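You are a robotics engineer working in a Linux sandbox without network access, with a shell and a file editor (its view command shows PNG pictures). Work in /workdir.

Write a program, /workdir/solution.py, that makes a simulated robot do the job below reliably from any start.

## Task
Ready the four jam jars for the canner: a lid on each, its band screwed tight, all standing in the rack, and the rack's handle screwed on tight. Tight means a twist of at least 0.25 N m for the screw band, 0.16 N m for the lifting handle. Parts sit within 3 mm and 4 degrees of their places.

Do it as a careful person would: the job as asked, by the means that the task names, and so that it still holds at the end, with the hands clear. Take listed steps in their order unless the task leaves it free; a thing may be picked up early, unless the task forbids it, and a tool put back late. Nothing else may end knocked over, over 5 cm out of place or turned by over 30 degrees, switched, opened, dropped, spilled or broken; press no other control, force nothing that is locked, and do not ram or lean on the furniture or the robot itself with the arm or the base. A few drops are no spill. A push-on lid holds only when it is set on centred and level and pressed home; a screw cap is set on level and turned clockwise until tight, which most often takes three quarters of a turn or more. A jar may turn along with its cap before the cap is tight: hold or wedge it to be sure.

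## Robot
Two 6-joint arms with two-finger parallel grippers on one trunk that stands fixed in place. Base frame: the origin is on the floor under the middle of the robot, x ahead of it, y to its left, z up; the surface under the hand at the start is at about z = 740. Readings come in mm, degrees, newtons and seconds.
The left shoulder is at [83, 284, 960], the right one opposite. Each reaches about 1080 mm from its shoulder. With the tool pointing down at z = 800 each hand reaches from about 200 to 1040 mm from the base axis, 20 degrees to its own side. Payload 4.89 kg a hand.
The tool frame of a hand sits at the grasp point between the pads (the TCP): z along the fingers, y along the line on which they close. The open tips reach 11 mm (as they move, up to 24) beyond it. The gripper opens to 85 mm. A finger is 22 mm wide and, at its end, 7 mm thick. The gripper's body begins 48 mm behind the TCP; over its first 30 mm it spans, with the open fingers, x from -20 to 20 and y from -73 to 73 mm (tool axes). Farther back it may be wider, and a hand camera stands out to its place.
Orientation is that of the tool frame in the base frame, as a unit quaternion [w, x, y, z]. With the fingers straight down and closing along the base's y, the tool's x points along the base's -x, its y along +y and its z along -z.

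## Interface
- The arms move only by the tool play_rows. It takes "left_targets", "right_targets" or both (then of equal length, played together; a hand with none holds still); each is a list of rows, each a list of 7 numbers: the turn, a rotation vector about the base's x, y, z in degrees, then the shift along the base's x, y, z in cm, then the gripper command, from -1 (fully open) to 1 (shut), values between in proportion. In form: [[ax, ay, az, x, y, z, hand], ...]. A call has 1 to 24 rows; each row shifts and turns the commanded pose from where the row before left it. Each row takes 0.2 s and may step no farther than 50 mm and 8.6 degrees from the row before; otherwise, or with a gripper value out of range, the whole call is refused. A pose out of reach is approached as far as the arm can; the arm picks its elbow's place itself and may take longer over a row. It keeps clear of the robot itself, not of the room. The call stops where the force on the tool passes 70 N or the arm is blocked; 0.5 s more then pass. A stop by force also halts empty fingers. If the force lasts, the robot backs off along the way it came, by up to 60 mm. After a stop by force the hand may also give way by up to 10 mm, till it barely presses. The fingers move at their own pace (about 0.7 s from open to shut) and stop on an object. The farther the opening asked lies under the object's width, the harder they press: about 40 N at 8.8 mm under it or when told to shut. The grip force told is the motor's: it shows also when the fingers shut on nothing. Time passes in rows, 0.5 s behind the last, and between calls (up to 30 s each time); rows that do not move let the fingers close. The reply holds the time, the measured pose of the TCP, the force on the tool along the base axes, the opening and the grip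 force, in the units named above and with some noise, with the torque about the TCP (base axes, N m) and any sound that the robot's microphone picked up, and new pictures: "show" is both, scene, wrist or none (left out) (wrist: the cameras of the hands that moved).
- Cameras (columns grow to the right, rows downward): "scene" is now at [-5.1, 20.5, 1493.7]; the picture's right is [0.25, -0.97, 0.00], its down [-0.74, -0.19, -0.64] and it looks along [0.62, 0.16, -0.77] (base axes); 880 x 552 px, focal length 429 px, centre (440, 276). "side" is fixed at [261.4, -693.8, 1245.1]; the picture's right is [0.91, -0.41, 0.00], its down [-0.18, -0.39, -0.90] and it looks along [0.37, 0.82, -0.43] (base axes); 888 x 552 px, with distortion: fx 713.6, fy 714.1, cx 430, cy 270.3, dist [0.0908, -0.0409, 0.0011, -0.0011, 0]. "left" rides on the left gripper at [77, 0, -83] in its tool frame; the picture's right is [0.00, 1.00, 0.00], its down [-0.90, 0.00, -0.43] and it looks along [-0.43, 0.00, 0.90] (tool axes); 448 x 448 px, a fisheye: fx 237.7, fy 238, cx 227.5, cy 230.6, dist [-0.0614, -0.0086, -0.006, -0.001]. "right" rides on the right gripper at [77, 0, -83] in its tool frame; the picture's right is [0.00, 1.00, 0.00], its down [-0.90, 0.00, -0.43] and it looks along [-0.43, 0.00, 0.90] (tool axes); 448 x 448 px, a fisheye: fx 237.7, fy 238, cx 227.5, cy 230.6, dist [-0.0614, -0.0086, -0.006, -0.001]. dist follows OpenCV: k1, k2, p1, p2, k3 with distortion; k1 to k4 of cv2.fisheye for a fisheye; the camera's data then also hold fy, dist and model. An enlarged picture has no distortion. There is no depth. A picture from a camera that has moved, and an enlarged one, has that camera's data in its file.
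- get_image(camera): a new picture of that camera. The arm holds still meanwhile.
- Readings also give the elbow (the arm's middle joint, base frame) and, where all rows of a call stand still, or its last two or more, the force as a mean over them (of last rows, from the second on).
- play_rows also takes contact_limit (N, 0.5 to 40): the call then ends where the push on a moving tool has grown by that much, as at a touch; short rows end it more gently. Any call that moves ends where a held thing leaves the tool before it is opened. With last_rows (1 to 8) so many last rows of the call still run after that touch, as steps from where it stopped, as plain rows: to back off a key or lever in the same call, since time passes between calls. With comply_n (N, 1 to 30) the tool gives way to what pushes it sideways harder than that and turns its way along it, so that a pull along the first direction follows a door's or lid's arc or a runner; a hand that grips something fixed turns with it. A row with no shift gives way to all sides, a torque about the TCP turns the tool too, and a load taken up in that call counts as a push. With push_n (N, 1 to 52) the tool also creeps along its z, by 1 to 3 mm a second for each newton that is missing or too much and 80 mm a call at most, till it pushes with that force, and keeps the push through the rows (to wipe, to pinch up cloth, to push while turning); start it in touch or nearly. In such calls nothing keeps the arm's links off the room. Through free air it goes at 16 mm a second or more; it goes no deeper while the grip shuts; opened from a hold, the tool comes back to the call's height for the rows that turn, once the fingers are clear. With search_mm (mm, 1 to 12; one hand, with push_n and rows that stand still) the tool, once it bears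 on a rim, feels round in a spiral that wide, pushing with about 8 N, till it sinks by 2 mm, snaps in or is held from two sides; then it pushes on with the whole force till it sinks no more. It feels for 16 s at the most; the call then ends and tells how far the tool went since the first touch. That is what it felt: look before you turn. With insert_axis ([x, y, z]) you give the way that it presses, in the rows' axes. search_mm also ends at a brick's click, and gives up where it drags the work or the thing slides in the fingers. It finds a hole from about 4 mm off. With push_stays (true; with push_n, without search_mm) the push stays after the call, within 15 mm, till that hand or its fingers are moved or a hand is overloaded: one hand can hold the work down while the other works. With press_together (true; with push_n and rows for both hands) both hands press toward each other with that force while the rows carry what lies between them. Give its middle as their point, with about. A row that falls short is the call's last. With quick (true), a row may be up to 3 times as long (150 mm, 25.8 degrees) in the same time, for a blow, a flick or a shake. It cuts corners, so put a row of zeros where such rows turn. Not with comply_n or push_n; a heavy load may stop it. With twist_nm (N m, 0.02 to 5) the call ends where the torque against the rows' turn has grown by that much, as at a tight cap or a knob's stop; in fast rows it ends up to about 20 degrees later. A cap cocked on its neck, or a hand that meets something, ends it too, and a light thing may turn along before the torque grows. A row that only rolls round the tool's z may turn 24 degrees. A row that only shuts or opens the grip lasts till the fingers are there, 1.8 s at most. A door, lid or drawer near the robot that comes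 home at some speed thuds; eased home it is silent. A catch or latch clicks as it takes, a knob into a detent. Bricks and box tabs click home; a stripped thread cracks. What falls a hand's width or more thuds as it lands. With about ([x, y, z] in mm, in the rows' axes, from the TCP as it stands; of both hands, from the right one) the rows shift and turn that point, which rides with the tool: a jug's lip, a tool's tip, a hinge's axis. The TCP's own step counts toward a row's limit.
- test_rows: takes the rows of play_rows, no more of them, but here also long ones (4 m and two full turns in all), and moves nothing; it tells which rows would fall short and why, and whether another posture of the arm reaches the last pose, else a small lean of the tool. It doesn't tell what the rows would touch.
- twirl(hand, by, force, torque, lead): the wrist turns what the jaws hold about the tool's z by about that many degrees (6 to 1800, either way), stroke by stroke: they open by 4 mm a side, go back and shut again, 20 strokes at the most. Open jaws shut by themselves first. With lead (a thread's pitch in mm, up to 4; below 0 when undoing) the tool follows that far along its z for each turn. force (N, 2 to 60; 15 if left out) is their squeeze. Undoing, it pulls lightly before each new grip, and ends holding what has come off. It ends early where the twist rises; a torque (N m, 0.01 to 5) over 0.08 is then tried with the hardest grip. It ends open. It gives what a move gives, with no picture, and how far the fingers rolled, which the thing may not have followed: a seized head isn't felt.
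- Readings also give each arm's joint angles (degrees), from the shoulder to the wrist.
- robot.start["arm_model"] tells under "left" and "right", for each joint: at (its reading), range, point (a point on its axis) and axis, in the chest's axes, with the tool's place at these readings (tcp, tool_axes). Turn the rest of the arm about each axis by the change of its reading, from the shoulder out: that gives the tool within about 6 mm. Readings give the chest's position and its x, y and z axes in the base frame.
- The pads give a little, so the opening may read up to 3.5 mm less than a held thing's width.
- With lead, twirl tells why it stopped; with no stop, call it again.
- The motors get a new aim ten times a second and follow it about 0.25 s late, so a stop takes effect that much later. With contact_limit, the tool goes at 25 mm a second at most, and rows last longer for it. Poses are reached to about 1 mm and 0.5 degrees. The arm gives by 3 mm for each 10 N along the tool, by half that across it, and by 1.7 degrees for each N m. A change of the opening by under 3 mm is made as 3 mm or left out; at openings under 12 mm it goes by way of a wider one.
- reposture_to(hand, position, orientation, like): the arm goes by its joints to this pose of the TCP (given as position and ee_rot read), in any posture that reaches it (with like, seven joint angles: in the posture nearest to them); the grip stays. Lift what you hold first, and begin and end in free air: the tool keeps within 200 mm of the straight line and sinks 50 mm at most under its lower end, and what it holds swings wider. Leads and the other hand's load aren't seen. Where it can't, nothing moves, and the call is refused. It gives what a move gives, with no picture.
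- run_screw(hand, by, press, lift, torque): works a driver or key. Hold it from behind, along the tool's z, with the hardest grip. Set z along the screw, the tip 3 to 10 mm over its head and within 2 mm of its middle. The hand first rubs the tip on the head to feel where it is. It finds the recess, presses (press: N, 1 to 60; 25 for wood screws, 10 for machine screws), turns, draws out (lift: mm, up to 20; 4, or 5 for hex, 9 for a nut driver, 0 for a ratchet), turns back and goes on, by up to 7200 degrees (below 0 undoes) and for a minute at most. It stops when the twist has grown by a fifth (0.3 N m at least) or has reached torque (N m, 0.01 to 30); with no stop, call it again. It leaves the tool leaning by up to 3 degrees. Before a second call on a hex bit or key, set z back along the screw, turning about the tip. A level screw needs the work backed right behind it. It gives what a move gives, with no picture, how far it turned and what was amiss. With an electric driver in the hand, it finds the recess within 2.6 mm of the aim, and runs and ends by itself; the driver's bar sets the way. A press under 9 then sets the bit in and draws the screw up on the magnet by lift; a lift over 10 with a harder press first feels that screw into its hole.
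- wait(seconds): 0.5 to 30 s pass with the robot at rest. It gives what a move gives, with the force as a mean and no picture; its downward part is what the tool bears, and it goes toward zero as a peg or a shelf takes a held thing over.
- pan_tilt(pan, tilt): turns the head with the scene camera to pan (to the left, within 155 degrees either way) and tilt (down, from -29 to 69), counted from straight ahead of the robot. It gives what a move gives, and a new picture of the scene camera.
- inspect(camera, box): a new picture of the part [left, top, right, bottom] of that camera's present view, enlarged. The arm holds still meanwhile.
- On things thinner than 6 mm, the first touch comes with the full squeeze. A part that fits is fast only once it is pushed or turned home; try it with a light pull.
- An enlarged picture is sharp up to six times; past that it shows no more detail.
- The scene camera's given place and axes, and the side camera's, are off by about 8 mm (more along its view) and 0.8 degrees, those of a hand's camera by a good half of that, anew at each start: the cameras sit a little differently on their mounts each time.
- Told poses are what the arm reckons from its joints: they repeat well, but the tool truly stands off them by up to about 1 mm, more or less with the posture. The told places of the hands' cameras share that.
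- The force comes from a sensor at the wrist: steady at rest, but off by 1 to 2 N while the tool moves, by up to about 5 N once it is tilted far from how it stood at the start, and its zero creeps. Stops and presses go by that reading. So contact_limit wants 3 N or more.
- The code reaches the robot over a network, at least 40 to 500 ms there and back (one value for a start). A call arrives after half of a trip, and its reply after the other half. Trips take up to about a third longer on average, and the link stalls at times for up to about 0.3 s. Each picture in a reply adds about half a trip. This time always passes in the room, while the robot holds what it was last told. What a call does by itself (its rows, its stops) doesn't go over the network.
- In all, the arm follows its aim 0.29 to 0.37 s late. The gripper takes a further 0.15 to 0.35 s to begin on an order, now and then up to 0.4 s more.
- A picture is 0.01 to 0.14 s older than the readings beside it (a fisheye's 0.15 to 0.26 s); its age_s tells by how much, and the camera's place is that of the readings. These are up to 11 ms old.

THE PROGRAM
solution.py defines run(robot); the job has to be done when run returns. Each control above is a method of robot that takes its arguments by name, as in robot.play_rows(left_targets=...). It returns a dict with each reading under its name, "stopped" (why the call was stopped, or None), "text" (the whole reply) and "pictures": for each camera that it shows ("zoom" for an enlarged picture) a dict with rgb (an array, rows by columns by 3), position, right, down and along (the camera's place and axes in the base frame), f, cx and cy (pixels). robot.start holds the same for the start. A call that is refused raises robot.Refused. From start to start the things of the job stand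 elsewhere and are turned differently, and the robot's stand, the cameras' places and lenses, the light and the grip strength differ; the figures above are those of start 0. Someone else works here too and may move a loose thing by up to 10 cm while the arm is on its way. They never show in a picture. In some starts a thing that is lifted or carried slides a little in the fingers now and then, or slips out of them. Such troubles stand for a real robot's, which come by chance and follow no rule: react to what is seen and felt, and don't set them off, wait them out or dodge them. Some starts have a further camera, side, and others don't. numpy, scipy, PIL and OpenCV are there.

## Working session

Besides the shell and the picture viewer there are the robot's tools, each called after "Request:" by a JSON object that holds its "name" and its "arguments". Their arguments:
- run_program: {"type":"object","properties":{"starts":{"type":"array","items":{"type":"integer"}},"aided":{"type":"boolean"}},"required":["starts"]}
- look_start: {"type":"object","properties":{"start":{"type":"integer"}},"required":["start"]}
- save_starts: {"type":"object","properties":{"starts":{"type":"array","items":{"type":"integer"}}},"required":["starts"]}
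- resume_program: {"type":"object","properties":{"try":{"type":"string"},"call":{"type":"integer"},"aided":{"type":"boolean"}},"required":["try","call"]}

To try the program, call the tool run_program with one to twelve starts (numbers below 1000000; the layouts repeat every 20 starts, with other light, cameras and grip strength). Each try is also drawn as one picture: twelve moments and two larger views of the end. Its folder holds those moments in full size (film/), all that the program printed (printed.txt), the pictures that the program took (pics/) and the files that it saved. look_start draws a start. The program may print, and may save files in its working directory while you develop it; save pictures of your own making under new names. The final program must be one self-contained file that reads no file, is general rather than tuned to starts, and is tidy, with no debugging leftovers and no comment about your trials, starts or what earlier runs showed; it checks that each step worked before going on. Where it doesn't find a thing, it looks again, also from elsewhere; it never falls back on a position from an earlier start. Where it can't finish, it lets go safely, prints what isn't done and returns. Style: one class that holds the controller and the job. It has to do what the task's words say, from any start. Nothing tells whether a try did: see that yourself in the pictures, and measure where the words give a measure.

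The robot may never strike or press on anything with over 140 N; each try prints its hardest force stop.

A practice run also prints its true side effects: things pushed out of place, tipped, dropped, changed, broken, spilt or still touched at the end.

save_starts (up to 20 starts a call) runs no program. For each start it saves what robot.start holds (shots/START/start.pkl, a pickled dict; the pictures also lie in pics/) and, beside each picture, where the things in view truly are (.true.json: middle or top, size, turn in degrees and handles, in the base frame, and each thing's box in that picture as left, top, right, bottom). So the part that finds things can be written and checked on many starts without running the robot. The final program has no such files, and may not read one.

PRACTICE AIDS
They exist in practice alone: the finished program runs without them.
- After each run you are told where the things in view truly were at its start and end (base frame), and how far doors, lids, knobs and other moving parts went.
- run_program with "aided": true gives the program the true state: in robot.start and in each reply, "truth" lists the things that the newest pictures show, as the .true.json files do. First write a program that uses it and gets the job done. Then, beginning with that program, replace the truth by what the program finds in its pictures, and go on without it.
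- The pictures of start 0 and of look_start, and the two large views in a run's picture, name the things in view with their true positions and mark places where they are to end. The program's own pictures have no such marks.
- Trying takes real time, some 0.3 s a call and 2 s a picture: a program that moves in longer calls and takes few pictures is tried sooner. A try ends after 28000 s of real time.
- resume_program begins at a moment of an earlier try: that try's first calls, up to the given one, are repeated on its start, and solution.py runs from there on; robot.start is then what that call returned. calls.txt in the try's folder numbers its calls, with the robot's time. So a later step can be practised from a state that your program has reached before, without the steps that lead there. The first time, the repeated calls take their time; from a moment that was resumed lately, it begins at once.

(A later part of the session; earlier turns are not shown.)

```bash
cd /workdir; cat dev/p4.py dev/p5.py
```

```text
# ---------------------------------------------------------------- finding things

CELL = 4.0                          # side of a cell of the maps of the table
ROOM = (np.array([100.0, -750.0]), np.array([1400.0, 1000.0]))
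LEAST_SCORE = dict(rack=0.7, closed=0.7, banded=0.7, lidded=0.8, jar=0.75, lid=0.9, band=0.65, handle=0.55)


def grid(z=TABLE):
    xs, ys = (np.arange(low, high, CELL) for low, high in zip(*ROOM))
    return np.stack([*np.meshgrid(xs, ys, indexing="ij"), np.full((len(xs), len(ys)), z)], -1)


def look_up(plane, points):
    """A map's values under these points."""
    cells = np.clip(np.round((points[..., :2] - ROOM[0]) / CELL).astype(int), 0, np.array(plane.shape) - 1)
    return plane[cells[..., 0], cells[..., 1]]


def ring_mean(plane, inner, outer):
    """The mean of a map over a ring about each cell."""
    steps = np.arange(-int(outer / CELL), int(outer / CELL) + 1) * CELL
    radius = np.hypot(*np.meshgrid(steps, steps))
    kernel = ((radius >= inner) & (radius <= outer)).astype(np.float32)
    return cv2.filter2D(plane.astype(np.float32), -1, kernel / kernel.sum(), borderType=cv2.BORDER_REPLICATE)


def peaks(score, least, spacing):
    """The cells at which the score is highest within the spacing, best first."""
    top = (score >= ndimage.maximum_filter(score, 2 * int(spacing / CELL) + 1)) & (score > least)
    return sorted(zip(*np.nonzero(top)), key=lambda cell: -score[cell])


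def rectangles(plane, size, rim, yaws, least):
    """Rectangles that are brighter in a map than what lies round them: cell, yaw and score of each."""
    steps = np.arange(-1, 1.001, 1 / int(0.75 * max(size) / CELL + 5)) * int(0.75 * max(size) / CELL + 5) * CELL
    offsets = np.stack(np.meshgrid(steps, steps, indexing="ij"), -1)
    scores = []
    for yaw in yaws:
        depth = np.min(np.array(size) / 2 - np.abs(offsets @ turn(UP * yaw)[:2, :2]), -1)
        inside, outside = ((depth > 0) & (depth < rim)), ((depth < 0) & (depth > -16))
        kernel = inside / inside.sum() - outside / outside.sum()
        scores.append(cv2.filter2D(plane.astype(np.float32), -1, kernel, borderType=cv2.BORDER_REPLICATE))
    best, which = np.max(scores, 0), np.argmax(scores, 0)
    return [(cell, yaws[which[cell]], best[cell]) for cell in peaks(best, least, 0.7 * min(size))]


def best_views(views, point, radius, count):
    """What is round a point, from the nearest of the views that show most of it."""
    worth = [sees(view, point, radius) ** 2 * pixels_per_mm(view, point) for view in views]
    return [cropped(views[i], point, 170) for i in np.argsort(worth)[::-1][:count] if worth[i] > 0.3 * max(worth)]


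def sightings(kind, views):
    """Places where the views' colours hint at a thing of this kind, best first."""
    def share(colour, height):
        return vote(views, colour, grid(TABLE + height))

    if kind == "rack":
        found = rectangles(share("grey", 8), (2 * RACK_HALF,) * 2, 60, np.arange(0, 90, 5), 0.35)
        return [pose(kind, grid()[cell], heading(yaw), score) for cell, yaw, score in found]
    if kind in JARS:
        red = share("red", 40) if kind == "jar" else np.maximum(share("red", 28), share("white", 86))
        layers = {40: ring_mean(red, 0, 24) - 1.2 * ring_mean(red, 52, 64)}
    elif kind == "band":
        golds = {height: share("gold", height + 5) for height in (17, 86)}
        layers = {height: ring_mean(gold, 19, 29) - 0.3 * ring_mean(gold, 0, 10) - ring_mean(gold, 38, 48)
                  for height, gold in golds.items()}
    elif kind == "lid":
        layers = {height - 5: ring_mean(share("white", height), 0, 20) - ring_mean(share("grey", height), 30, 40)
                  for height in (14, 31, 88)}
    else:
        darks = {height: share("dark", height) for height in (24, 110)}
        layers = {height: ring_mean(dark, 0, 12) - ring_mean(dark, 24, 34) for height, dark in darks.items()}
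    found = [pose(kind, grid(TABLE + height)[cell], UP, score[cell])
             for height, score in layers.items() for cell in peaks(score, 0.17, 24)]
    return sorted(found, key=lambda thing: -thing.score)


def lids_on_posts(views):
    """Roughly where the lids lie on their posts, for cameras that are not calibrated yet."""
    hints = [hint for hint in sightings("lid", views) if 20 < hint.centre[2] - TABLE < 40]
    return [hint for hint in hints[:4] if hint.score > max(0.4, 0.85 * hints[0].score)]


def attitudes(hint, propped):
    """The ways in which a thing that was sighted might stand, lean or lie; a handle high up needs a prop to lean."""
    kind, high = hint.kind, hint.centre[2] > TABLE + 60
    tilts = dict(jar=(0, 17, 35, 60, 90, 180), closed=(0, 17, 35, 60, 90, 180), band=(0, 15, 45, 90, 150, 180),
                 lid=(0, 30, 60, 150, 180),
                 handle=(75, 88, 100, 112) if not high else (0, 25, 45, 65, 85) if propped else (0,)).get(kind, (0,))
    guesses = []
    for tilt in tilts:
        count = int(1 + (36 if kind == "handle" else 18) * np.sin(np.radians(tilt)) + 4 * (0 < tilt < 180))
        for azimuth in np.arange(count) * 360 / count:
            axis = np.sin(np.radians(tilt)) * heading(azimuth) + np.cos(np.radians(tilt)) * UP
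            centre = hint.centre + axis * {"lid": 0, "band": 0, "handle": -51}.get(kind, 5)
            if kind not in ("lid", "handle") and not high:
                centre[2] = TABLE + BOARD / 2 + lowest(kind, axis)
            guesses.append(pose(kind, centre, axis))
    return guesses


def recognise(hint, views, as_it_is=0, propped=False):
    """The pose that best explains a sighting."""
    views = best_views(views, hint.centre, 90 if hint.kind == "rack" else 40, 5)
    if not views:
        return pose(hint.kind, hint.centre, hint.axis)
    if hint.kind == "rack":
        return search(hint, views, SLIDE_AND_TURN, 5)
    if as_it_is:
        return search(hint, views, any_way(hint), as_it_is)
    guesses = attitudes(hint, propped)
    shifts = np.random.default_rng(0).normal(0, 5, (12, 3)) * [1, 1, 0.6]
    for guess in guesses:
        scores = likeness(guess.kind, guess.centre + shifts, guess.axis + 0 * shifts, views, 3.0)
        guess.centre, guess.score = guess.centre + shifts[np.argmax(scores)], scores.max()
    chosen = []
    for guess in sorted(guesses, key=lambda thing: -thing.score):
        if len(chosen) < 3 and all(angle_between(guess.axis, other.axis) > 30 for other in chosen):
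            chosen.append(guess)
    if not any(guess is guesses[0] for guess in chosen):
        chosen.append(guesses[0])
    fits = [search(guess, views, any_way(guess), 5) for guess in chosen]
    return max(fits, key=lambda fit: fit.score - 0.15 * (fit.axis[2] < -0.7))


def flipped(thing, views):
    """The best pose of a thing with its top and its bottom exchanged."""
    return locate(recognise(pose(thing.kind, thing.centre, -thing.axis), views, as_it_is=6), views)


def identify(views, room, wanted, known):
    """The wanted numbers of things of each kind; what still stands where it was known keeps its kind."""
    found, inland = [], ndimage.distance_transform_edt(room.table) * CELL

    def taken(thing, others):
        hosts = {"rack": (), "lid": JARS[1:], "band": JARS[2:]}.get(thing.kind, JARS)
        return any(distance_to(other, thing.centre) < 4 for other in others if other.kind in (thing.kind, *hosts))

    def doubt(thing):
        """What speaks against a find: the table's edge, a near look that missed it, its height, a want of gold."""
        missed = sum(other.kind == thing.kind and level_distance(other.centre, thing.centre) < 20
                     for other in room.disproved)
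        bottom = thing.centre[2] - (0 if thing.kind == "rack" else lowest(thing.kind, thing.axis))
        sunk = ramp(look_up(room.floor, thing.centre) - bottom, 10, 18)
        top = thing.centre + 47 * thing.axis + 23.5 * circle(thing.axis)
        bare = thing.kind in ("banded", "closed") and vote(views, "gold", top).mean() < 0.1
        return 0.25 * (look_up(inland, thing.centre) < 30) + 0.3 * missed + 0.5 * (sunk + bare)

    def accept(options):
        for option in sorted(options, key=lambda thing: doubt(thing) - thing.score):
            count = sum(other.kind == option.kind for other in found)
            if count < wanted[option.kind] and option.score > LEAST_SCORE[option.kind] and not taken(option, found):
                found.append(option)

    again = [recognise(thing, views, as_it_is=3) for thing in known]
    accept(now for now, then in zip(again, known) if np.linalg.norm(now.centre - then.centre) < 12
           and now.score - doubt(now) > LEAST_SCORE[now.kind] + 0.3)
    for kind, count in wanted.items():
        count -= sum(thing.kind == kind for thing in found)
        options = [thing for thing in again if thing.kind == kind]
        hints = [hint for hint in sightings(kind, views) if look_up(room.table, hint.centre)] if count else []
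        tries = count + 5
        for hint in sorted(hints, key=lambda thing: 0.25 * (look_up(inland, thing.centre) < 30) - thing.score):
            if tries and not taken(hint, found + [option for option in options if option.score > 1.1]):
                propped = any(jar.kind == "closed" and level_distance(jar.centre, hint.centre) < 110 for jar in found)
                options.append(recognise(hint, views, propped=propped))
                tries -= 1
        accept(options)
    return found


def map_room(views):
    """Where the table is bare, and how high the boards, the walls and the standing card are."""
    cells = grid()
    wood = vote(views, "wood", cells)
    labels, _ = ndimage.label(ndimage.distance_transform_edt(ring_mean(wood, 0, 6) > 0.6) * CELL > 20)
    core = labels == 1 + np.argmax(np.bincount(labels.ravel())[1:])
    grown = ndimage.distance_transform_edt(~np.pad(core, 40)) * CELL < 150
    table = ndimage.distance_transform_edt(grown)[40:-40, 40:-40] * CELL > 130
    # The floor is of wood too; the table's front edge is where most of it begins.
    table[:int(np.percentile(np.argmax(table, 0)[table.any(0)], 60))] = False
    height = np.where(table, TABLE, 0.0)
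    pale = vote(views, "pale", cells + BOARD * UP)
    pale = np.where(wood > 0.6, pale, np.median(pale[core]) + 0.15)
    bare = table & (wood > 0.6)
    for cell, yaw, _ in rectangles(pale, (320, 345), 16, np.arange(0, 180, 3), 0.1)[:2]:
        depth = np.min([160, 172.5] - np.abs((cells - cells[cell])[..., :2] @ turn(UP * yaw)[:2, :2]), -1)
        height[depth > 0] = TABLE + BOARD
        bare &= np.abs(depth) > 3
    # What is not table and has table before it, seen from the robot, is a wall or a leaning card.
    grey = vote(views, "grey", cells) > 0.4
    behind = ~table & (np.cumsum(table, 0) > 0)
    beside = ~table & ~table.any(0) & (grey.sum(0) > 25)
    back = np.percentile([len(column) - np.argmax(column[::-1]) for column in table.T if column.any()], 75)
    depth = np.cumsum(behind, 0) * CELL
    height = np.where(behind, TABLE + 1.5 * depth, height)
    height[behind & (np.arange(len(cells)) > back)[:, None] | beside] = 2000
    coarse = ndimage.maximum_filter(height, 3)[::3, ::3]
    levels = TABLE + 3 * CELL * np.arange(70)
    space = ndimage.distance_transform_edt((coarse[..., None] < levels) | (coarse[..., None] <= TABLE + BOARD))
    return Record(table=table, bare=bare, floor=ndimage.maximum_filter(np.clip(height, TABLE, TABLE + BOARD), 3),
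                  space=((space - 0.5) * 3 * CELL).astype(np.float32), failed=[], disproved=[])


# ---------------------------------------------------------------- the arms and the space round them

LINK = 56.0                         # radius of the balls that cover an arm


def shoulder(hand):
    return np.array([60.0, 420.0 * SIDE[hand], 960.0])


def posture(hand, tool):
    """For poses of the tool: the wrist's roll, the least angle to a joint's limit, and points along the arm."""
    side, base, x, z = SIDE[hand], shoulder(hand), tool.axes[..., 0], tool.axes[..., 2]
    wrist = tool.place - 242 * z
    swing = np.degrees(np.arctan2(wrist[..., 1] - base[1], wrist[..., 0] - base[0])
                       + side * np.arcsin(134 / np.maximum(level_distance(wrist, base), 135)))
    ahead, inward = heading(swing), heading(swing - 90 * side)
    link = side * unit(np.cross(inward, z))
    knuckle = wrist - 100 * link
    out, up = dot(knuckle - base, ahead), knuckle[..., 2] - base[2]
    fold = np.arccos(np.clip((out ** 2 + up ** 2 - 425 ** 2 - 392 ** 2) / (2 * 425 * 392), -1, 1))
    lift = np.arctan2(out, up) - np.arctan2(392 * np.sin(fold), 425 + 392 * np.cos(fold))
    elbow = base + 425 * (np.sin(lift)[..., None] * ahead + np.cos(lift)[..., None] * UP)
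    fold, lift = np.degrees(fold), np.degrees(lift)
    pitch = (lift + fold + 166 - np.degrees(np.arctan2(dot(link, ahead), link[..., 2]))) % 360 - 76
    bend = angle_between(z, inward)
    roll = side * np.degrees(np.arctan2(dot(np.cross(link, x), z), -dot(link, x)))
    margin = np.min([fold - 12, 150 - fold, lift + 85, 102 - lift, pitch + 56, 263 - pitch,
                     bend - 12, 168 - bend, 170 - np.abs(roll)], 0)
    end = knuckle - 127 * inward
    points = [elbow + share * (end - elbow) for share in np.linspace(1, 0, 8)]
    points += [elbow + 134 * inward + share * (base - elbow) for share in (0, 0.2, 0.4)]
    points += [end - 38 * UP, (end + knuckle) / 2, knuckle, (knuckle + wrist) / 2, wrist - 10 * z, wrist + 35 * z]
    return Record(roll=roll, margin=margin, points=np.stack(points, -2))


def hull(*widths):
    """Points that cover the hand at these openings, each with the room that it wants: rows of x, y, z, room."""
    boxes = gripper_boxes(max(widths))
    parts = [(box, 9, 0) for box in boxes[[0, 3]]] + [(box, 13, 0) for box in boxes[[1, 4]]]
    parts += [(box, 9, 0) for box in gripper_boxes(min(widths))[[0, 3]]]
    parts += [(box, 20, 4) for box in boxes[[2, 5, 6, 8, 9, 10]]]
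    rows = [[*point, room] for box, spacing, room in parts for point in box_points(box, spacing)]
    return np.array(rows + [[0, 0, z, 43] for z in (-115, -140, -165)])


def beyond(*excess):
    """The distance to a box from how far a point lies beyond its faces; below zero inside."""
    return np.linalg.norm(np.maximum(excess, 0), axis=0) + np.minimum(np.max(excess, 0), 0)


def distance_to(thing, points):
    offset = points - thing.centre
    if thing.kind == "rack":
        x, y, z = np.moveaxis(np.abs(offset @ np.array([thing.axis, np.cross(UP, thing.axis), UP]).T), -1, 0)
        return np.min([beyond(x - RACK_HALF, y - RACK_HALF, z - RACK_PLATE), beyond(np.hypot(x, y) - 12, z - 21),
                       beyond(np.abs(np.hypot(x - RING_OFFSET, y - RING_OFFSET) - 31.5) - 2, z - RING_TOP),
                       beyond(np.hypot(x, y) - 4, z - RING_TOP)], 0)
    height = offset @ thing.axis
    radial = np.linalg.norm(offset - height[..., None] * thing.axis, axis=-1)
    solids = SHAPES[thing.kind].solids + [(24.5, 33, 41)] * (thing.kind == "jar")
    return np.min([beyond(radial - radius, low - height, height - high) for radius, low, high in solids], 0)


def clearance(hand, tools, points, room, things, other):
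    """For a row of tool poses, how far the hull's points and the arm keep from everything (-50 out of reach)."""
    arm = posture(hand, tools)
    result, reached = np.full(len(tools.place), -50.0), arm.margin > -4
    if not reached.any():
        return result
    links = arm.points[reached]
    wants = np.concatenate([points[:, 3], np.full(links.shape[1], LINK)])
    body = tools.place[reached, None] + points[:, :3] @ tools.axes[reached].transpose(0, 2, 1)
    body = np.concatenate([body, links], 1)
    cells = (body - [*ROOM[0], TABLE]) / (3 * CELL)
    gap = ndimage.map_coordinates(room.space, np.moveaxis(cells, -1, 0), order=1, mode="nearest").astype(float)
    for thing in things:
        near = level_distance(body, thing.centre) < (220 if thing.kind == "rack" else 160)
        near &= body[..., 2] < thing.centre[2] + 170
        gap[near] = np.minimum(gap[near], distance_to(thing, body[near]))
    # The robot's trunk, the other hand and its arm.
    gap = np.minimum(gap, beyond(body[..., 0] - 150, np.abs(body[..., 1]) - 300, body[..., 2] - 935))
    near = np.linalg.norm(body - other.place, axis=-1) < 330
    local = (body[near] - other.place) @ other.axes
    for low, high in gripper_boxes(72):
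        gap[near] = np.minimum(gap[near], beyond(*np.maximum(low - local, local - high).T))
    for ball in posture(OTHER[hand], other).points:
        gap = np.minimum(gap, np.linalg.norm(body - ball, axis=-1) - LINK - 25 - 0.75 * wants)
    # The table and the hand's own forearm are known well, so that a little room there counts for more.
    over, front = body[..., 2] - look_up(room.floor, body), len(points) - 3
    for ball in np.moveaxis(links[:, :5], 1, 0):
        over[:, :front] = np.minimum(over[:, :front], np.linalg.norm(body[:, :front] - ball[:, None], axis=-1) - 42)
    result[reached] = np.minimum(gap - wants, 3 * (over - wants)).min(1)
    return result


def blend(start, goal, step, long_way=False):
    """The poses from one to another, a row apart; what is upright in the hand at both ends stays so."""
    change = goal.axes @ start.axes.T
    yaw = wrap(2 * np.degrees(np.arctan2(*Rotation.from_matrix(change).as_quat()[2:])))
    tilt = turn_vector(turn(-yaw * UP) @ change)
    yaw -= 360 * np.sign(yaw) * long_way
    count = int(1 + max(np.linalg.norm(goal.place - start.place) / step, np.hypot(yaw, np.linalg.norm(tilt)) / 8.2))
    shares = np.arange(1, count + 1)[:, None] / count
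    return frame(start.place + shares * (goal.place - start.place),
                 turn(shares * yaw * UP) @ turn(shares * tilt) @ start.axes)


def joined(*paths):
    return frame(np.concatenate([path.place.reshape(-1, 3) for path in paths]),
                 np.concatenate([path.axes.reshape(-1, 3, 3) for path in paths]))


def one_of(tools, index):
    return frame(tools.place[index], tools.axes[index])


def routes(hand, start, goal):
    """Ways from one pose to another, the lowest and straightest first."""
    upright = [frame(end.place, align(end.axes[:, 2], -UP) @ end.axes) for end in (start, goal)]
    for pull, straighten in ((0, False), (0, True), (70, False), (70, True)):
        for height in (0, 840, 870, 900, 940, 990, 1050):
            if 0 < height < min(start.place[2], goal.place[2]) + 10:
                continue
            ends = []
            for end in upright if straighten else (start, goal):
                inward = unit((shoulder(hand) + [400, 0, 0] - end.place) * [1, 1, 0])
                ends.append(shifted(end, max(height - end.place[2], 0) * UP + pull * inward))
            for long_way in (False, True):
                legs = [(start, ends[0], 25, False), (*ends, 40, long_way), (ends[1], goal, 14, False)]
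                yield joined(start, *(blend(*leg) for leg in legs if np.abs(leg[0].place - leg[1].place).max() > 0.1
                                      or np.abs(leg[0].axes - leg[1].axes).max() > 0.002))


# ---------------------------------------------------------------- ways to take hold of things

# A grip closes on this width at a height on the thing's axis, with the fingertips that much deeper.
# The tool leans away from the axis by one of the leans, and comes in along its z from a way back.
def grip_kind(width, height, depth, back, leans, shut=0):
    return Record(width=width, height=height, depth=depth, back=back, leans=np.array(leans, float), shut=shut)


HOLD = grip_kind(56, 6, 7, 60, (81, 72))
GRIPS = {
    "jar": [grip_kind(56, 8, 12, 62, (0, 15, -15, 30, -30, 45, -45, 60, 70, -70, 90, -90, 110, -110, 125, -125))],
    "lidded": [grip_kind(56, 8, 12, 66, (0, 15, 30, 45, 60))],
    "banded": [HOLD],
    "closed": [grip_kind(57, 37, 6, 28, (0, 12, -12, 25, -25)), grip_kind(56, 0, 10, 62, (60, 70, 90, -90, 110, -110))],
    "lid": [grip_kind(48.6, 3, 4, 16, (0, 8, -8, 16, -16), shut=41),
            grip_kind(48.6, 3, 4, 20, (25, -25, 35, -35, 45, -45), shut=41),
            grip_kind(48.6, 1, 2.5, 16, (180, 168, 192, 155, 205, 142, 218), shut=41)],
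    "band": [grip_kind(57, 2, depth, 24, (0, 10, -10, 20, -20, 32, -32)) for depth in (7, 3)]
            + [grip_kind(57, 0, 0.5, 38, (45, -45)), grip_kind(57, -2, 6, 24, (180, 165, 195, 148, 212))],
    "handle": [grip_kind(32, 52, 10, 30, (0,))] + [grip_kind(10, height, 6, 34, (45, 55, 65, 90, -90))
                                                    for height in (10, -12, 24)],
}
ROLLS = np.arange(0, 360, 15)
LIFT = 40.0                         # how far a thing is raised straight up once it is held


def grasps(thing, grip, leans, rolls):
    """The poses of the tool in this grip, for each lean and each roll about the thing's axis."""
    lean, roll = (a.reshape(-1, 1) for a in np.meshgrid(np.radians(leans), np.radians(rolls), indexing="ij"))
    first, second = across(thing.axis)
    radial = np.cos(roll) * first + np.sin(roll) * second
    z = np.sin(lean) * radial - np.cos(lean) * thing.axis
    x = np.cos(lean) * radial + np.sin(lean) * thing.axis
    place = thing.centre + grip.height * thing.axis + (grip.depth - tip_reach(grip.width)) * z
    return frame(place, np.stack([x, np.cross(z, x), z], -1))


def parking(hand):
    return frame([390, 400 * SIDE[hand], 1010], DOWN)


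def rate(hand, thing, grip, room, things):
    """The grasps of a thing and their worth, by lean and roll; below zero they can't be made."""
    tools = grasps(thing, grip, grip.leans, ROLLS)
    z, points = tools.axes[..., 2], hull(grip.width, grip.width + 14)
    margin = np.min([posture(hand, shifted(tools, step)).margin for step in (0, -grip.back * z, LIFT * UP)], 0)
    gap = np.where((margin > 0) & (z[:, 2] < -0.15), 15.0, -50.0)
    idle = shifted(parking(OTHER[hand]), [20, 25 * SIDE[hand], 0])
    for share in (0, 0.5, 1):
        good = gap > 0
        gap[good] = np.minimum(gap[good], clearance(hand, one_of(shifted(tools, -share * grip.back * z), good), points,
                                                    room, things, idle))
    eye = tools.place + tools.axes @ [77, 0, -190]
    sight = thing.centre + np.linspace(0.1, 0.5, 7)[:, None, None] * (eye - thing.centre)
    sight = np.min([distance_to(other, sight).min(0) for other in things if other.kind != "rack"] + [35 + 0 * gap], 0)
    worth = (20 + gap + 0.2 * np.minimum(margin, 20) + 0.1 * sight + 6 * -z[:, 2]
             - 14 * np.abs(tools.axes[:, 2, 1]) - 0.03 * np.repeat(np.abs(grip.leans), len(ROLLS)))
    for failed in room.failed:
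        alike = np.abs(tools.axes[..., 1] @ failed.axes[:, 1]) > 0.8
        worth = np.where(alike & (level_distance(tools.place, failed.place) < 25), 0.7 * worth, worth)
    return tools, np.where(gap > 1.5, worth, -100).reshape(len(grip.leans), -1)


def widest_sweep(hand, thing, grip, room, things, other):
    """The pose from which the hand can turn a thing farthest clockwise, and how far."""
    tools = grasps(thing, grip, [0], np.arange(720, 0, -5))
    free = clearance(hand, one_of(tools, slice(72)), hull(grip.width, grip.width + 12), room, things, other) > 2.5
    runs, count = ndimage.label(np.tile(free, 2) & (posture(hand, tools).margin > 0))
    if not count:
        return None, 0
    run = np.nonzero(runs == 1 + np.argmax(np.bincount(runs)[1:]))[0]
    return one_of(tools, run[0]), 5 * (min(len(run), 60) - 1)


def plan_hold(jar, room, things):
    """How one hand can hold a standing jar from the side while the other turns its band."""
    options = []
    for hand in HANDS:
        tools, worth = rate(hand, jar, HOLD, room, things)
        for index in np.nonzero((worth.ravel() > 0) & (tools.axes[:, 1, 2] * SIDE[hand] < -0.6))[0]:
            tool = one_of(tools, index)
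            _, sweep = widest_sweep(OTHER[hand], pose("band", jar.centre + (BAND_REST - 3) * UP), GRIPS["band"][0],
                                    room, things, tool)
            ease = min(posture(hand, shifted(tool, -125 * tool.axes[:, 2])).margin, 10)
            if sweep >= 70:
                options.append(Record(hand=hand, tool=tool, worth=worth.ravel()[index] + 0.05 * sweep + 0.3 * ease))
    return max(options, key=lambda option: option.worth, default=None)


def free_spots(room, things):
    """Bare places on the table that both hands reach, the roomiest first and well apart."""
    cells = grid()
    space = np.minimum(ndimage.distance_transform_edt(room.table) * CELL + 40,
                       ndimage.distance_transform_edt(room.bare) * CELL + 70)
    space[(space < 105) | (np.abs(cells[..., 1]) > 300)] = 0
    for thing in things:
        space = np.minimum(space, level_distance(cells, thing.centre) - 80 * (thing.kind == "rack"))
    for hand in HANDS:
        space[posture(hand, frame(cells + 110 * UP, down(0))).margin < 8] = 0
    score = np.where(space > 80, np.minimum(space, 150) - 0.05 * (cells[..., 0] + np.abs(cells[..., 1])), 0)
    spots = []
    while score.max() > 0 and len(spots) < 14:
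        spots.append(cells[np.unravel_index(np.argmax(score), score.shape)])
        score[level_distance(cells, spots[-1]) < 50] = 0
    return spots
```

```bash
cd /workdir; sed -n 1,400p dev/p6.py
```

```text
# ---------------------------------------------------------------- the controller and the job

SURVEYS = [{"left": [(540, 430, 1030), (760, 470, 1080)], "right": [(540, -170, 1030), (760, -130, 1080)]},
           {"left": [(400, 330, 1000), (660, 200, 1020)], "right": [(400, -130, 1000), (640, -400, 1020)]}]
LEAST_MATCH = dict(rack=0.6, closed=0.6, banded=0.6, lidded=0.55, jar=0.65, lid=0.9, band=0.8, handle=0.5)
THREADS = {"band": Record(pitch=4.0, depth=6.0, push=10, snug=0.13, tight=0.52),
           "handle": Record(pitch=1.25, depth=3.5, push=8, snug=0.09, tight=0.34)}
NAMES = dict(rack="rack", closed="closed jar", banded="jar with a loose band", lidded="jar with a lid", jar="jar",
             lid="lid", band="band", handle="handle")
FAULTS = dict(jar="a jar has no lid", lidded="a jar has no band", banded="a band is not tight")


class Canner:
    """Drives the two arms through the job. A step that goes wrong raises RuntimeError."""

    def __init__(self, robot):
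        self.robot = robot
        self.readings = dict(robot.start)
        self.opening = dict.fromkeys(HANDS, 85.0)
        self.load = dict.fromkeys(HANDS)
        self.fix = dict.fromkeys(HANDS, np.zeros(6))
        self.wood = dict.fromkeys(HANDS)
        self.room = Record(floor=np.full((1, 1), TABLE + BOARD), space=np.full((1, 1, 1), 999.0), failed=[])
        self.calibrated = self.handle_tight = False
        self.wanted = dict(rack=1, closed=0, banded=0, lidded=0, jar=4, lid=4, band=4, handle=1)
        self.things, self.posts, self.aims = [], [], []
        self.station = None

    # ------------------------------------------------------------ moving

    def call(self, control, **arguments):
        reply = getattr(self.robot, control)(**arguments)
        self.readings.update(reply)
        return reply

    def tool(self, hand, readings=None):
        readings = readings or self.readings
        w, x, y, z = readings[hand + "_ee_rot"]
        return frame(readings[hand + "_position"], Rotation.from_quat([x, y, z, w]).as_matrix())

    def width(self, hand):
        return self.readings[hand + "_grip_width"]

    def play(self, hand, moves, **options):
        """Play moves of a turn and a shift each. True if a limit among the options ended them."""
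        fingers = 1 - 2 * self.opening[hand] / 85
        rows = [[*map(float, move[:3]), *(float(mm) / 10 for mm in move[3:]), fingers] for move in moves]
        for first in range(0, len(rows), 24):
            stopped = self.call("play_rows", **{hand + "_targets": rows[first:first + 24]}, **options)["stopped"]
            load = self.load[hand]
            if load and self.width(hand) < load.grip.width - 5:
                self.load[hand] = None
                raise RuntimeError(f"the {NAMES[load.kind]} slipped out of the {hand} hand")
            if stopped and not ("contact_limit" in options or "twist_nm" in options):
                raise RuntimeError(stopped)
            if stopped:
                return True
        return False

    def follow(self, hand, path, rest=0, **options):
        turns = Rotation.from_matrix(path.axes[1:] @ path.axes[:-1].transpose(0, 2, 1)).as_rotvec(degrees=True)
        moves = np.hstack([turns, np.diff(path.place, axis=0)])
        return self.play(hand, np.vstack([moves, np.zeros((rest, 6))]), **options)

    def line(self, hand, goal, step, **options):
        start = self.tool(hand)
        return self.follow(hand, joined(start, blend(start, goal, step)), **options)

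    def settle(self, hand, goal):
        """Take out what is left between the tool and its goal, in free air."""
        for _ in range(2):
            tool = self.tool(hand)
            if (np.linalg.norm(goal.place - tool.place) > 0.45
                    or np.linalg.norm(turn_vector(goal.axes @ tool.axes.T)) > 0.35):
                self.line(hand, goal, 8)

    def roll(self, hand, angle):
        """Turn the tool on the spot, counterclockwise as seen from above."""
        count = int(1 + abs(angle) / 22)
        move = [*(-self.tool(hand).axes[:, 2] * angle / count), 0, 0, 0]
        self.play(hand, [move] * count + [np.zeros(6)] * 2)

    def grip(self, hand, opening):
        self.opening[hand] = min(opening, 85.0)
        self.play(hand, np.zeros((1, 6)))

    def obstacles(self, *without):
        return [thing for thing in self.things + self.posts if not any(thing is other for other in without)]

    def gaps(self, hand, tools):
        """The clearance of the hand, its load and its arm at these poses."""
        load = self.load[hand]
        points = hull(self.width(hand)) if load else hull(self.width(hand), self.opening[hand])
        if load:
            points = np.vstack([np.pad(np.vstack(rims(load)), ((0, 0), (0, 1)), constant_values=3), points])
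        return clearance(hand, tools, points, self.room, self.obstacles(), self.tool(OTHER[hand]))

    def route(self, hand, goal):
        """The first way to a pose that keeps well clear of everything, or None."""
        best, best_slack = None, -12
        for path in routes(hand, self.tool(hand), goal):
            arm = posture(hand, path)
            if arm.margin.min() < -4 or np.abs(np.diff(arm.roll, prepend=arm.roll[0])).max() > 45:
                continue
            gaps = self.gaps(hand, path)
            run = np.cumsum(np.linalg.norm(np.diff(path.place, axis=0, prepend=path.place[:1]), axis=1))
            need = np.minimum(22, np.minimum(gaps[0] + 0.3 * np.maximum(run - 50, 0),
                                             gaps[-1] + 0.3 * np.maximum(run[-1] - run - 50, 0)))
            slack = (gaps - need).min() if gaps.min() > min(2, gaps[0] - 1, gaps[-1] - 1) else -99
            if slack > best_slack:
                best, best_slack = path, slack
            if slack > -1.5:
                break
        return best

    def sidestep(self, hand):
        """Edge away on the level from what is nearest, if that gains room."""
        tool, steps = self.tool(hand), 12 * heading(np.arange(0, 360, 30))
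        gaps = np.array([self.gaps(hand, shifted(tool, count * steps)) for count in range(4)])
        gain = np.where(gaps.min(0) > gaps[0] - 1, gaps[3] - gaps[0], 0)
        if gain.max() > 3:
            self.line(hand, shifted(tool, 3 * steps[np.argmax(gain)]), 9)

    def travel(self, hand, goal):
        path = self.route(hand, goal)
        if path is None:
            self.sidestep(hand)
            path = self.route(hand, goal)
        if path is None:
            raise RuntimeError(f"the {hand} hand has no free way")
        if len(path.place) > 1:
            self.follow(hand, path, rest=2)
        if np.linalg.norm(self.tool(hand).place - goal.place) > 6:
            raise RuntimeError(f"the {hand} hand fell short")

    def hover(self, hand, tool):
        """Go to this pose, or to the nearest one above or beside it that is free."""
        inward = unit((shoulder(hand) - tool.place) * [1, 1, 0])
        asides = [pull * inward for pull in (0, 25, 50, 90, 140, -30, -70)] + list(75 * heading([0, 90, 180, 270]))
        steps = np.array([aside + lift * UP for aside in asides for lift in (0, 30, 70, 130)])
        tools = shifted(tool, steps[np.argsort(np.linalg.norm(steps, axis=1))])
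        gaps = np.where(posture(hand, tools).margin > 0, self.gaps(hand, tools), -50)
        if gaps.max() < 2:
            raise RuntimeError(f"the {hand} hand has no room to look")
        self.travel(hand, one_of(tools, np.argmax(gaps > min(12, gaps.max() - 1))))

    def park(self, hand):
        """Move a hand out of the way; the other one goes first if it stands in the way."""
        if np.linalg.norm(self.tool(hand).place - parking(hand).place) > 10:
            if self.route(hand, parking(hand)) is None:
                self.travel(OTHER[hand], parking(OTHER[hand]))
            self.travel(hand, parking(hand))

    # ------------------------------------------------------------ looking

    def all(self, *kinds):
        return [thing for thing in self.things if thing.kind in kinds]

    def carried(self, hand):
        """The pose of the hand's load in the base frame."""
        tool, load = self.tool(hand), self.load[hand]
        return pose(load.kind, tool.place + tool.axes @ load.centre, tool.axes @ load.axis)

    def picture(self, hand):
        picture = self.call("get_image", camera=hand)["pictures"][hand]
        return make_view(picture, hand, self.tool(hand), self.width(hand), self.fix[hand])

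    def zoom(self, hand, thing, behind=(), grow=14):
        """An enlarged picture of a thing; where it lies behind the other things given is left out."""
        then, now = self.tool(hand, self.robot.start), self.tool(hand)
        lens = camera(self.robot.start["pictures"][hand], then, self.fix[hand])
        if thing.kind == "rack":
            points = thing.centre + 1.45 * RACK_HALF * heading(np.arange(0, 360, 20))
        else:
            points = np.vstack(rims(thing, grow))
        pixels = project(lens, then.place + (points - now.place) @ now.axes @ then.axes.T)
        middle, half = (pixels.max(0) + pixels.min(0)) / 2, np.ptp(pixels, axis=0).max() / 2
        box = np.clip([middle - half, middle + half], 0, lens.size).astype(int)
        if np.diff(box, axis=0).min() < 30:
            raise RuntimeError(f"the {NAMES[thing.kind]} is out of sight")
        picture = self.call("inspect", camera=hand, box=box.ravel().tolist())["pictures"]["zoom"]
        return make_view(picture, hand, self.tool(hand), self.width(hand), self.fix[hand], self.wood[hand],
                         [points for other in behind for points in rims(other, 2)])

    def look(self, hand, thing):
        """Bring a thing's pose up to date from where the hand stands; one not known to be level takes two views."""
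        behind = [self.carried(hand)] if self.load[hand] else []
        if thing.kind == "rack":
            behind += [other for other in self.all(*JARS, "handle") if level_distance(other.centre, thing.centre) < 130]
        hard = self.on_stud(thing) if thing.kind == "handle" else thing.kind == "lid" and tilt_of(thing) > 15
        least = LEAST_MATCH[thing.kind] * (0.65 if hard else 1)
        views = [self.zoom(hand, thing, behind)]
        found = locate(thing, views)
        if np.linalg.norm(found.centre - thing.centre) > 6 or found.score < least:
            found = best_of(found, locate(recognise(thing, views, as_it_is=9), views))
        if max(tilt_of(found), tilt_of(thing)) > 0.1 and not self.load[hand]:
            tool = self.tool(hand)
            asides = shifted(tool, np.outer([50, -50], tool.axes[:, 1]))
            gaps = self.gaps(hand, asides)
            if gaps.max() > 12:
                self.travel(hand, one_of(asides, np.argmax(gaps)))
                views.append(self.zoom(hand, found))
                found = best_of(locate(found, views), locate(thing, views))
        if thing.kind in ("jar", "lid", "band") and found.score < 1.3:
            other_way = flipped(found, views)
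            found = other_way if other_way.score > found.score + 0.05 else found
        if found.score < least:
            self.room.disproved.append(pose(thing.kind, thing.centre))
            raise RuntimeError(f"the {NAMES[thing.kind]} is not where it was")
        thing.centre, thing.axis = found.centre, found.axis

    def examine(self, thing):
        """Take a near look at a thing from above."""
        hand = min(HANDS, key=lambda hand: level_distance(thing.centre, shoulder(hand)))
        outward = np.degrees(np.arctan2(*(thing.centre - shoulder(hand))[1::-1]))
        self.park(OTHER[hand])
        self.opening[hand] = 85.0
        self.hover(hand, frame(thing.centre + 150 * UP - 30 * heading(outward), down(outward)))
        self.look(hand, thing)

    def fit_load(self, hand, view, guess, spread):
        """The pose of the load in the tool's frame, as the view shows it near a guess."""
        tool, load = self.tool(hand), self.load[hand]
        x, y, z = tool.axes.T
        guess = pose(load.kind, tool.place + tool.axes @ guess.centre, tool.axes @ guess.axis)
        swing = y * (0.6 if load.kind == "handle" else 1.5)
        pivot = load.grip.height * guess.axis
        ways = np.array([[*x, 0, 0, 0], [*y * 0.3, 0, 0, 0], [*z, 0, 0, 0],
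                         [*np.cross(pivot, np.radians(swing)), *swing]])
        found = search(guess, [view], ways, spread, 0.5)
        fit = snap(found, [view], ways, (1.5, 1.0, 0.7)) if spread > 1 else found
        return pose(load.kind, (fit.centre - tool.place) @ tool.axes, fit.axis @ tool.axes, found.score)

    def look_at_load(self, hand):
        """See whether the load has slid or swung between the fingers since it was taken."""
        load, view = self.load[hand], self.zoom(hand, self.carried(hand))
        stayed = self.fit_load(hand, view, load.seen, 0.5)
        if stayed.score < 0.8 * load.seen.score:
            seen = best_of(*(self.fit_load(hand, view, load.seen, spread) for spread in (2, 4)))
            if seen.score > max(0.75 * load.seen.score, 1.25 * stayed.score):
                load.centre = load.centre + (seen.centre - load.seen.centre) * [1, 0, 1]
                load.axis, load.seen = align(load.seen.axis, seen.axis) @ load.axis, seen

    def turn_and_look(self, hand, place, take):
        """What the function takes at three rolls of the hand over a place."""
        outward = np.degrees(np.arctan2(*(place - shoulder(hand))[1::-1])) + 10 * SIDE[hand]
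        way = 1 if posture(hand, self.tool(hand)).roll * SIDE[hand] < 0 else -1
        self.hover(hand, frame(place, down(outward - 115 * way)))
        taken = [take()]
        for _ in range(2):
            self.roll(hand, 115 * way)
            taken.append(take())
        return taken

    def calibrate(self, hand, views):
        """Find how a hand's camera truly sits on its mount by rolling it over the lids."""
        lids = lids_on_posts(views)
        if not lids:
            raise RuntimeError("no lid is in sight")
        self.park(OTHER[hand])
        nearest = min(lids, key=lambda lid: level_distance(lid.centre, shoulder(hand)))
        wide, close = zip(*self.turn_and_look(hand, nearest.centre + 225 * UP,
                                              lambda: (self.picture(hand), self.zoom(hand, nearest, grow=24))))
        close += tuple(self.turn_and_look(hand, nearest.centre + 140 * UP, lambda: self.zoom(hand, nearest, grow=24)))
        groups = [lid_edges(nearest, close)] + [lid_edges(lid, wide) for lid in lids]
        if len(groups[0].edges) < 4:
            raise RuntimeError("the lid is not where it was")
        self.fix[hand] = calibrate(groups)

    def take_stock(self):
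        """Look over the whole table and find every thing of the job."""
        views, known = [], self.things
        for survey in SURVEYS:
            for hand in HANDS:
                self.park(OTHER[hand])
                self.opening[hand] = 85.0
                for place in survey[hand]:
                    views += self.turn_and_look(hand, np.array(place, float), lambda: self.picture(hand))
                self.wood[hand] = np.median([view.wood for view in views if view.hand == hand], 0)
            if not self.calibrated:
                self.room = map_room(views)
                for hand in ("right", "left"):
                    self.calibrate(hand, views)
                for view in views:
                    mount(view, self.fix[view.hand])
                self.room, self.calibrated = map_room(views), True
            self.things = identify(views, self.room, self.wanted, known)
            if not self.missing():
                break
        for whole, parts in (("banded", ("lidded", "band")), ("lidded", ("jar", "lid"))):
            if whole in self.missing():
                self.recount([whole], parts)
                self.things = identify(views, self.room, self.wanted, self.things)
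        self.posts = self.posts or [pose("post", [*lid.centre[:2], TABLE + 26]) for lid in self.all("lid")
                                    if 20 < lid.centre[2] - TABLE < 40]

    def missing(self):
        return [kind for kind, count in self.wanted.items() if len(self.all(kind)) < count]

    def recount(self, old, new):
        for kind in old:
            self.wanted[kind] -= 1
        for kind in new:
            self.wanted[kind] += 1

    # ------------------------------------------------------------ picking and placing

    def plan(self, thing, goals, support=None, hands=HANDS):
        """The best hand and grasp with which the thing can be picked up and put on one of the goals."""
        plans, others = [], self.obstacles(thing, support)
        for hand in hands:
            now, far = self.tool(hand), level_distance(thing.centre, shoulder(hand))
            for rank, grip in enumerate(GRIPS[thing.kind][:1 if support and thing.kind == "handle" else None]):
                tools, worth = rate(hand, thing, grip, self.room, others)
                if worth.max() < 0:
                    continue
                worth -= 0.012 * np.abs(posture(hand, tools).roll - posture(hand, now).roll).reshape(worth.shape)
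                puts = np.max([rate(hand, goal, grip, self.room, others)[1] for goal in goals], (0, 2))
                total = np.where((worth > 0) & (puts[:, None] > 0), worth + 0.5 * puts[:, None], -1)
                index = np.argmax(total)
                if total.max() > 0:
                    plans.append(Record(thing=thing, hand=hand, grip=grip, lean=grip.leans[index // len(ROLLS)],
                                        tool=one_of(tools, index), worth=total.max() - 9 * min(rank, 1) - 0.004 * far))
        return max(plans, key=lambda plan: plan.worth, default=None)

    def close_on(self, hand, grip, tool):
        """Feel the way in with open fingers and shut them on a thing of the grip's width."""
        self.opening[hand] = grip.width + 14
        before = shifted(tool, -grip.back * tool.axes[:, 2])
        self.travel(hand, before)
        self.settle(hand, before)
        if self.line(hand, tool, 5, contact_limit=6) and np.linalg.norm(self.tool(hand).place - tool.place) > 2:
            raise RuntimeError(f"the {hand} hand met something on its way in")
        self.settle(hand, tool)
        self.shut(hand, grip)

    def shut(self, hand, grip):
        self.grip(hand, grip.shut)
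        if not -3.5 < self.width(hand) - grip.width < 2.5:
            raise RuntimeError(f"the {hand} hand closed to {self.width(hand)} mm, not {grip.width}")

    def back_out(self, hand, grip):
        """Open the fingers and draw them out from round the thing."""
        self.load[hand] = None
        self.grip(hand, grip.width + 12)
        tool = self.tool(hand)
        self.line(hand, shifted(tool, -grip.back * tool.axes[:, 2]), 14)

    def view_point(self, hand, grip, tool):
        self.aims.append(tool)
        self.hover(hand, shifted(tool, -(grip.back + 65) * tool.axes[:, 2]))

    def take(self, hand, thing, grip, lean, tool):
        """Close the hand on a thing, which then is its load."""
        self.close_on(hand, grip, tool)
        tool = self.tool(hand)
        self.things = [other for other in self.things if other is not thing]
        load = pose(thing.kind, (thing.centre - tool.place) @ tool.axes * [1, 0, 1], thing.axis @ tool.axes * [1, 0, 1])
        load.grip, load.stood, load.stuck = Record(**{**vars(grip), "leans": np.array([lean])}), thing.axis, False
        self.load[hand] = load
        load.seen = self.fit_load(hand, self.zoom(hand, self.carried(hand)), load, 1.2)

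    def fetch(self, things, goals, support=None):
        """Pick up one of the things so that it can go on a goal; the hand that has it, or None."""
        plans = [self.plan(thing, goals, support) for thing in things]
        plan = max(filter(None, plans), key=lambda plan: plan.worth, default=None)
        if not plan:
            return None
        hand, thing = plan.hand, plan.thing
        self.park(OTHER[hand])
        self.opening[hand] = 85.0
        for _ in range(3):
            self.view_point(hand, plan.grip, plan.tool)
            self.look(hand, thing)
            seen_from, plan = plan.tool, self.plan(thing, goals, support, [hand])
            if not plan:
                return None
            if (np.linalg.norm(plan.tool.place - seen_from.place) < 15
                    and np.linalg.norm(turn_vector(plan.tool.axes @ seen_from.axes.T)) < 50):
                break
        self.take(hand, thing, plan.grip, plan.lean, plan.tool)
        self.line(hand, shifted(self.tool(hand), LIFT * UP), 9)
        return hand

    def aim(self, hand, goals, support=None):
        """The goal that the load can best be put on, and the tool's pose there."""
        for drop in (0, 4, 12):
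            options = []
            for goal in goals:
                raised = pose(goal.kind, goal.centre + drop * UP, goal.axis)
                tools, worth = rate(hand, raised, self.load[hand].grip, self.room, self.obstacles(support))
                worth = worth[0] - 0.012 * np.abs(posture(hand, tools).roll - posture(hand, self.tool(hand)).roll)
                options.append((worth.max(), goal, one_of(tools, np.argmax(worth))))
            worth, goal, tool = max(options, key=lambda option: option[0], default=(-1, None, None))
            if worth > 0:
                return goal, tool
        raise RuntimeError(f"there is no room to put the {NAMES[self.load[hand].kind]} down")

    def lower(self, hand, goal, tool, above, past):
```

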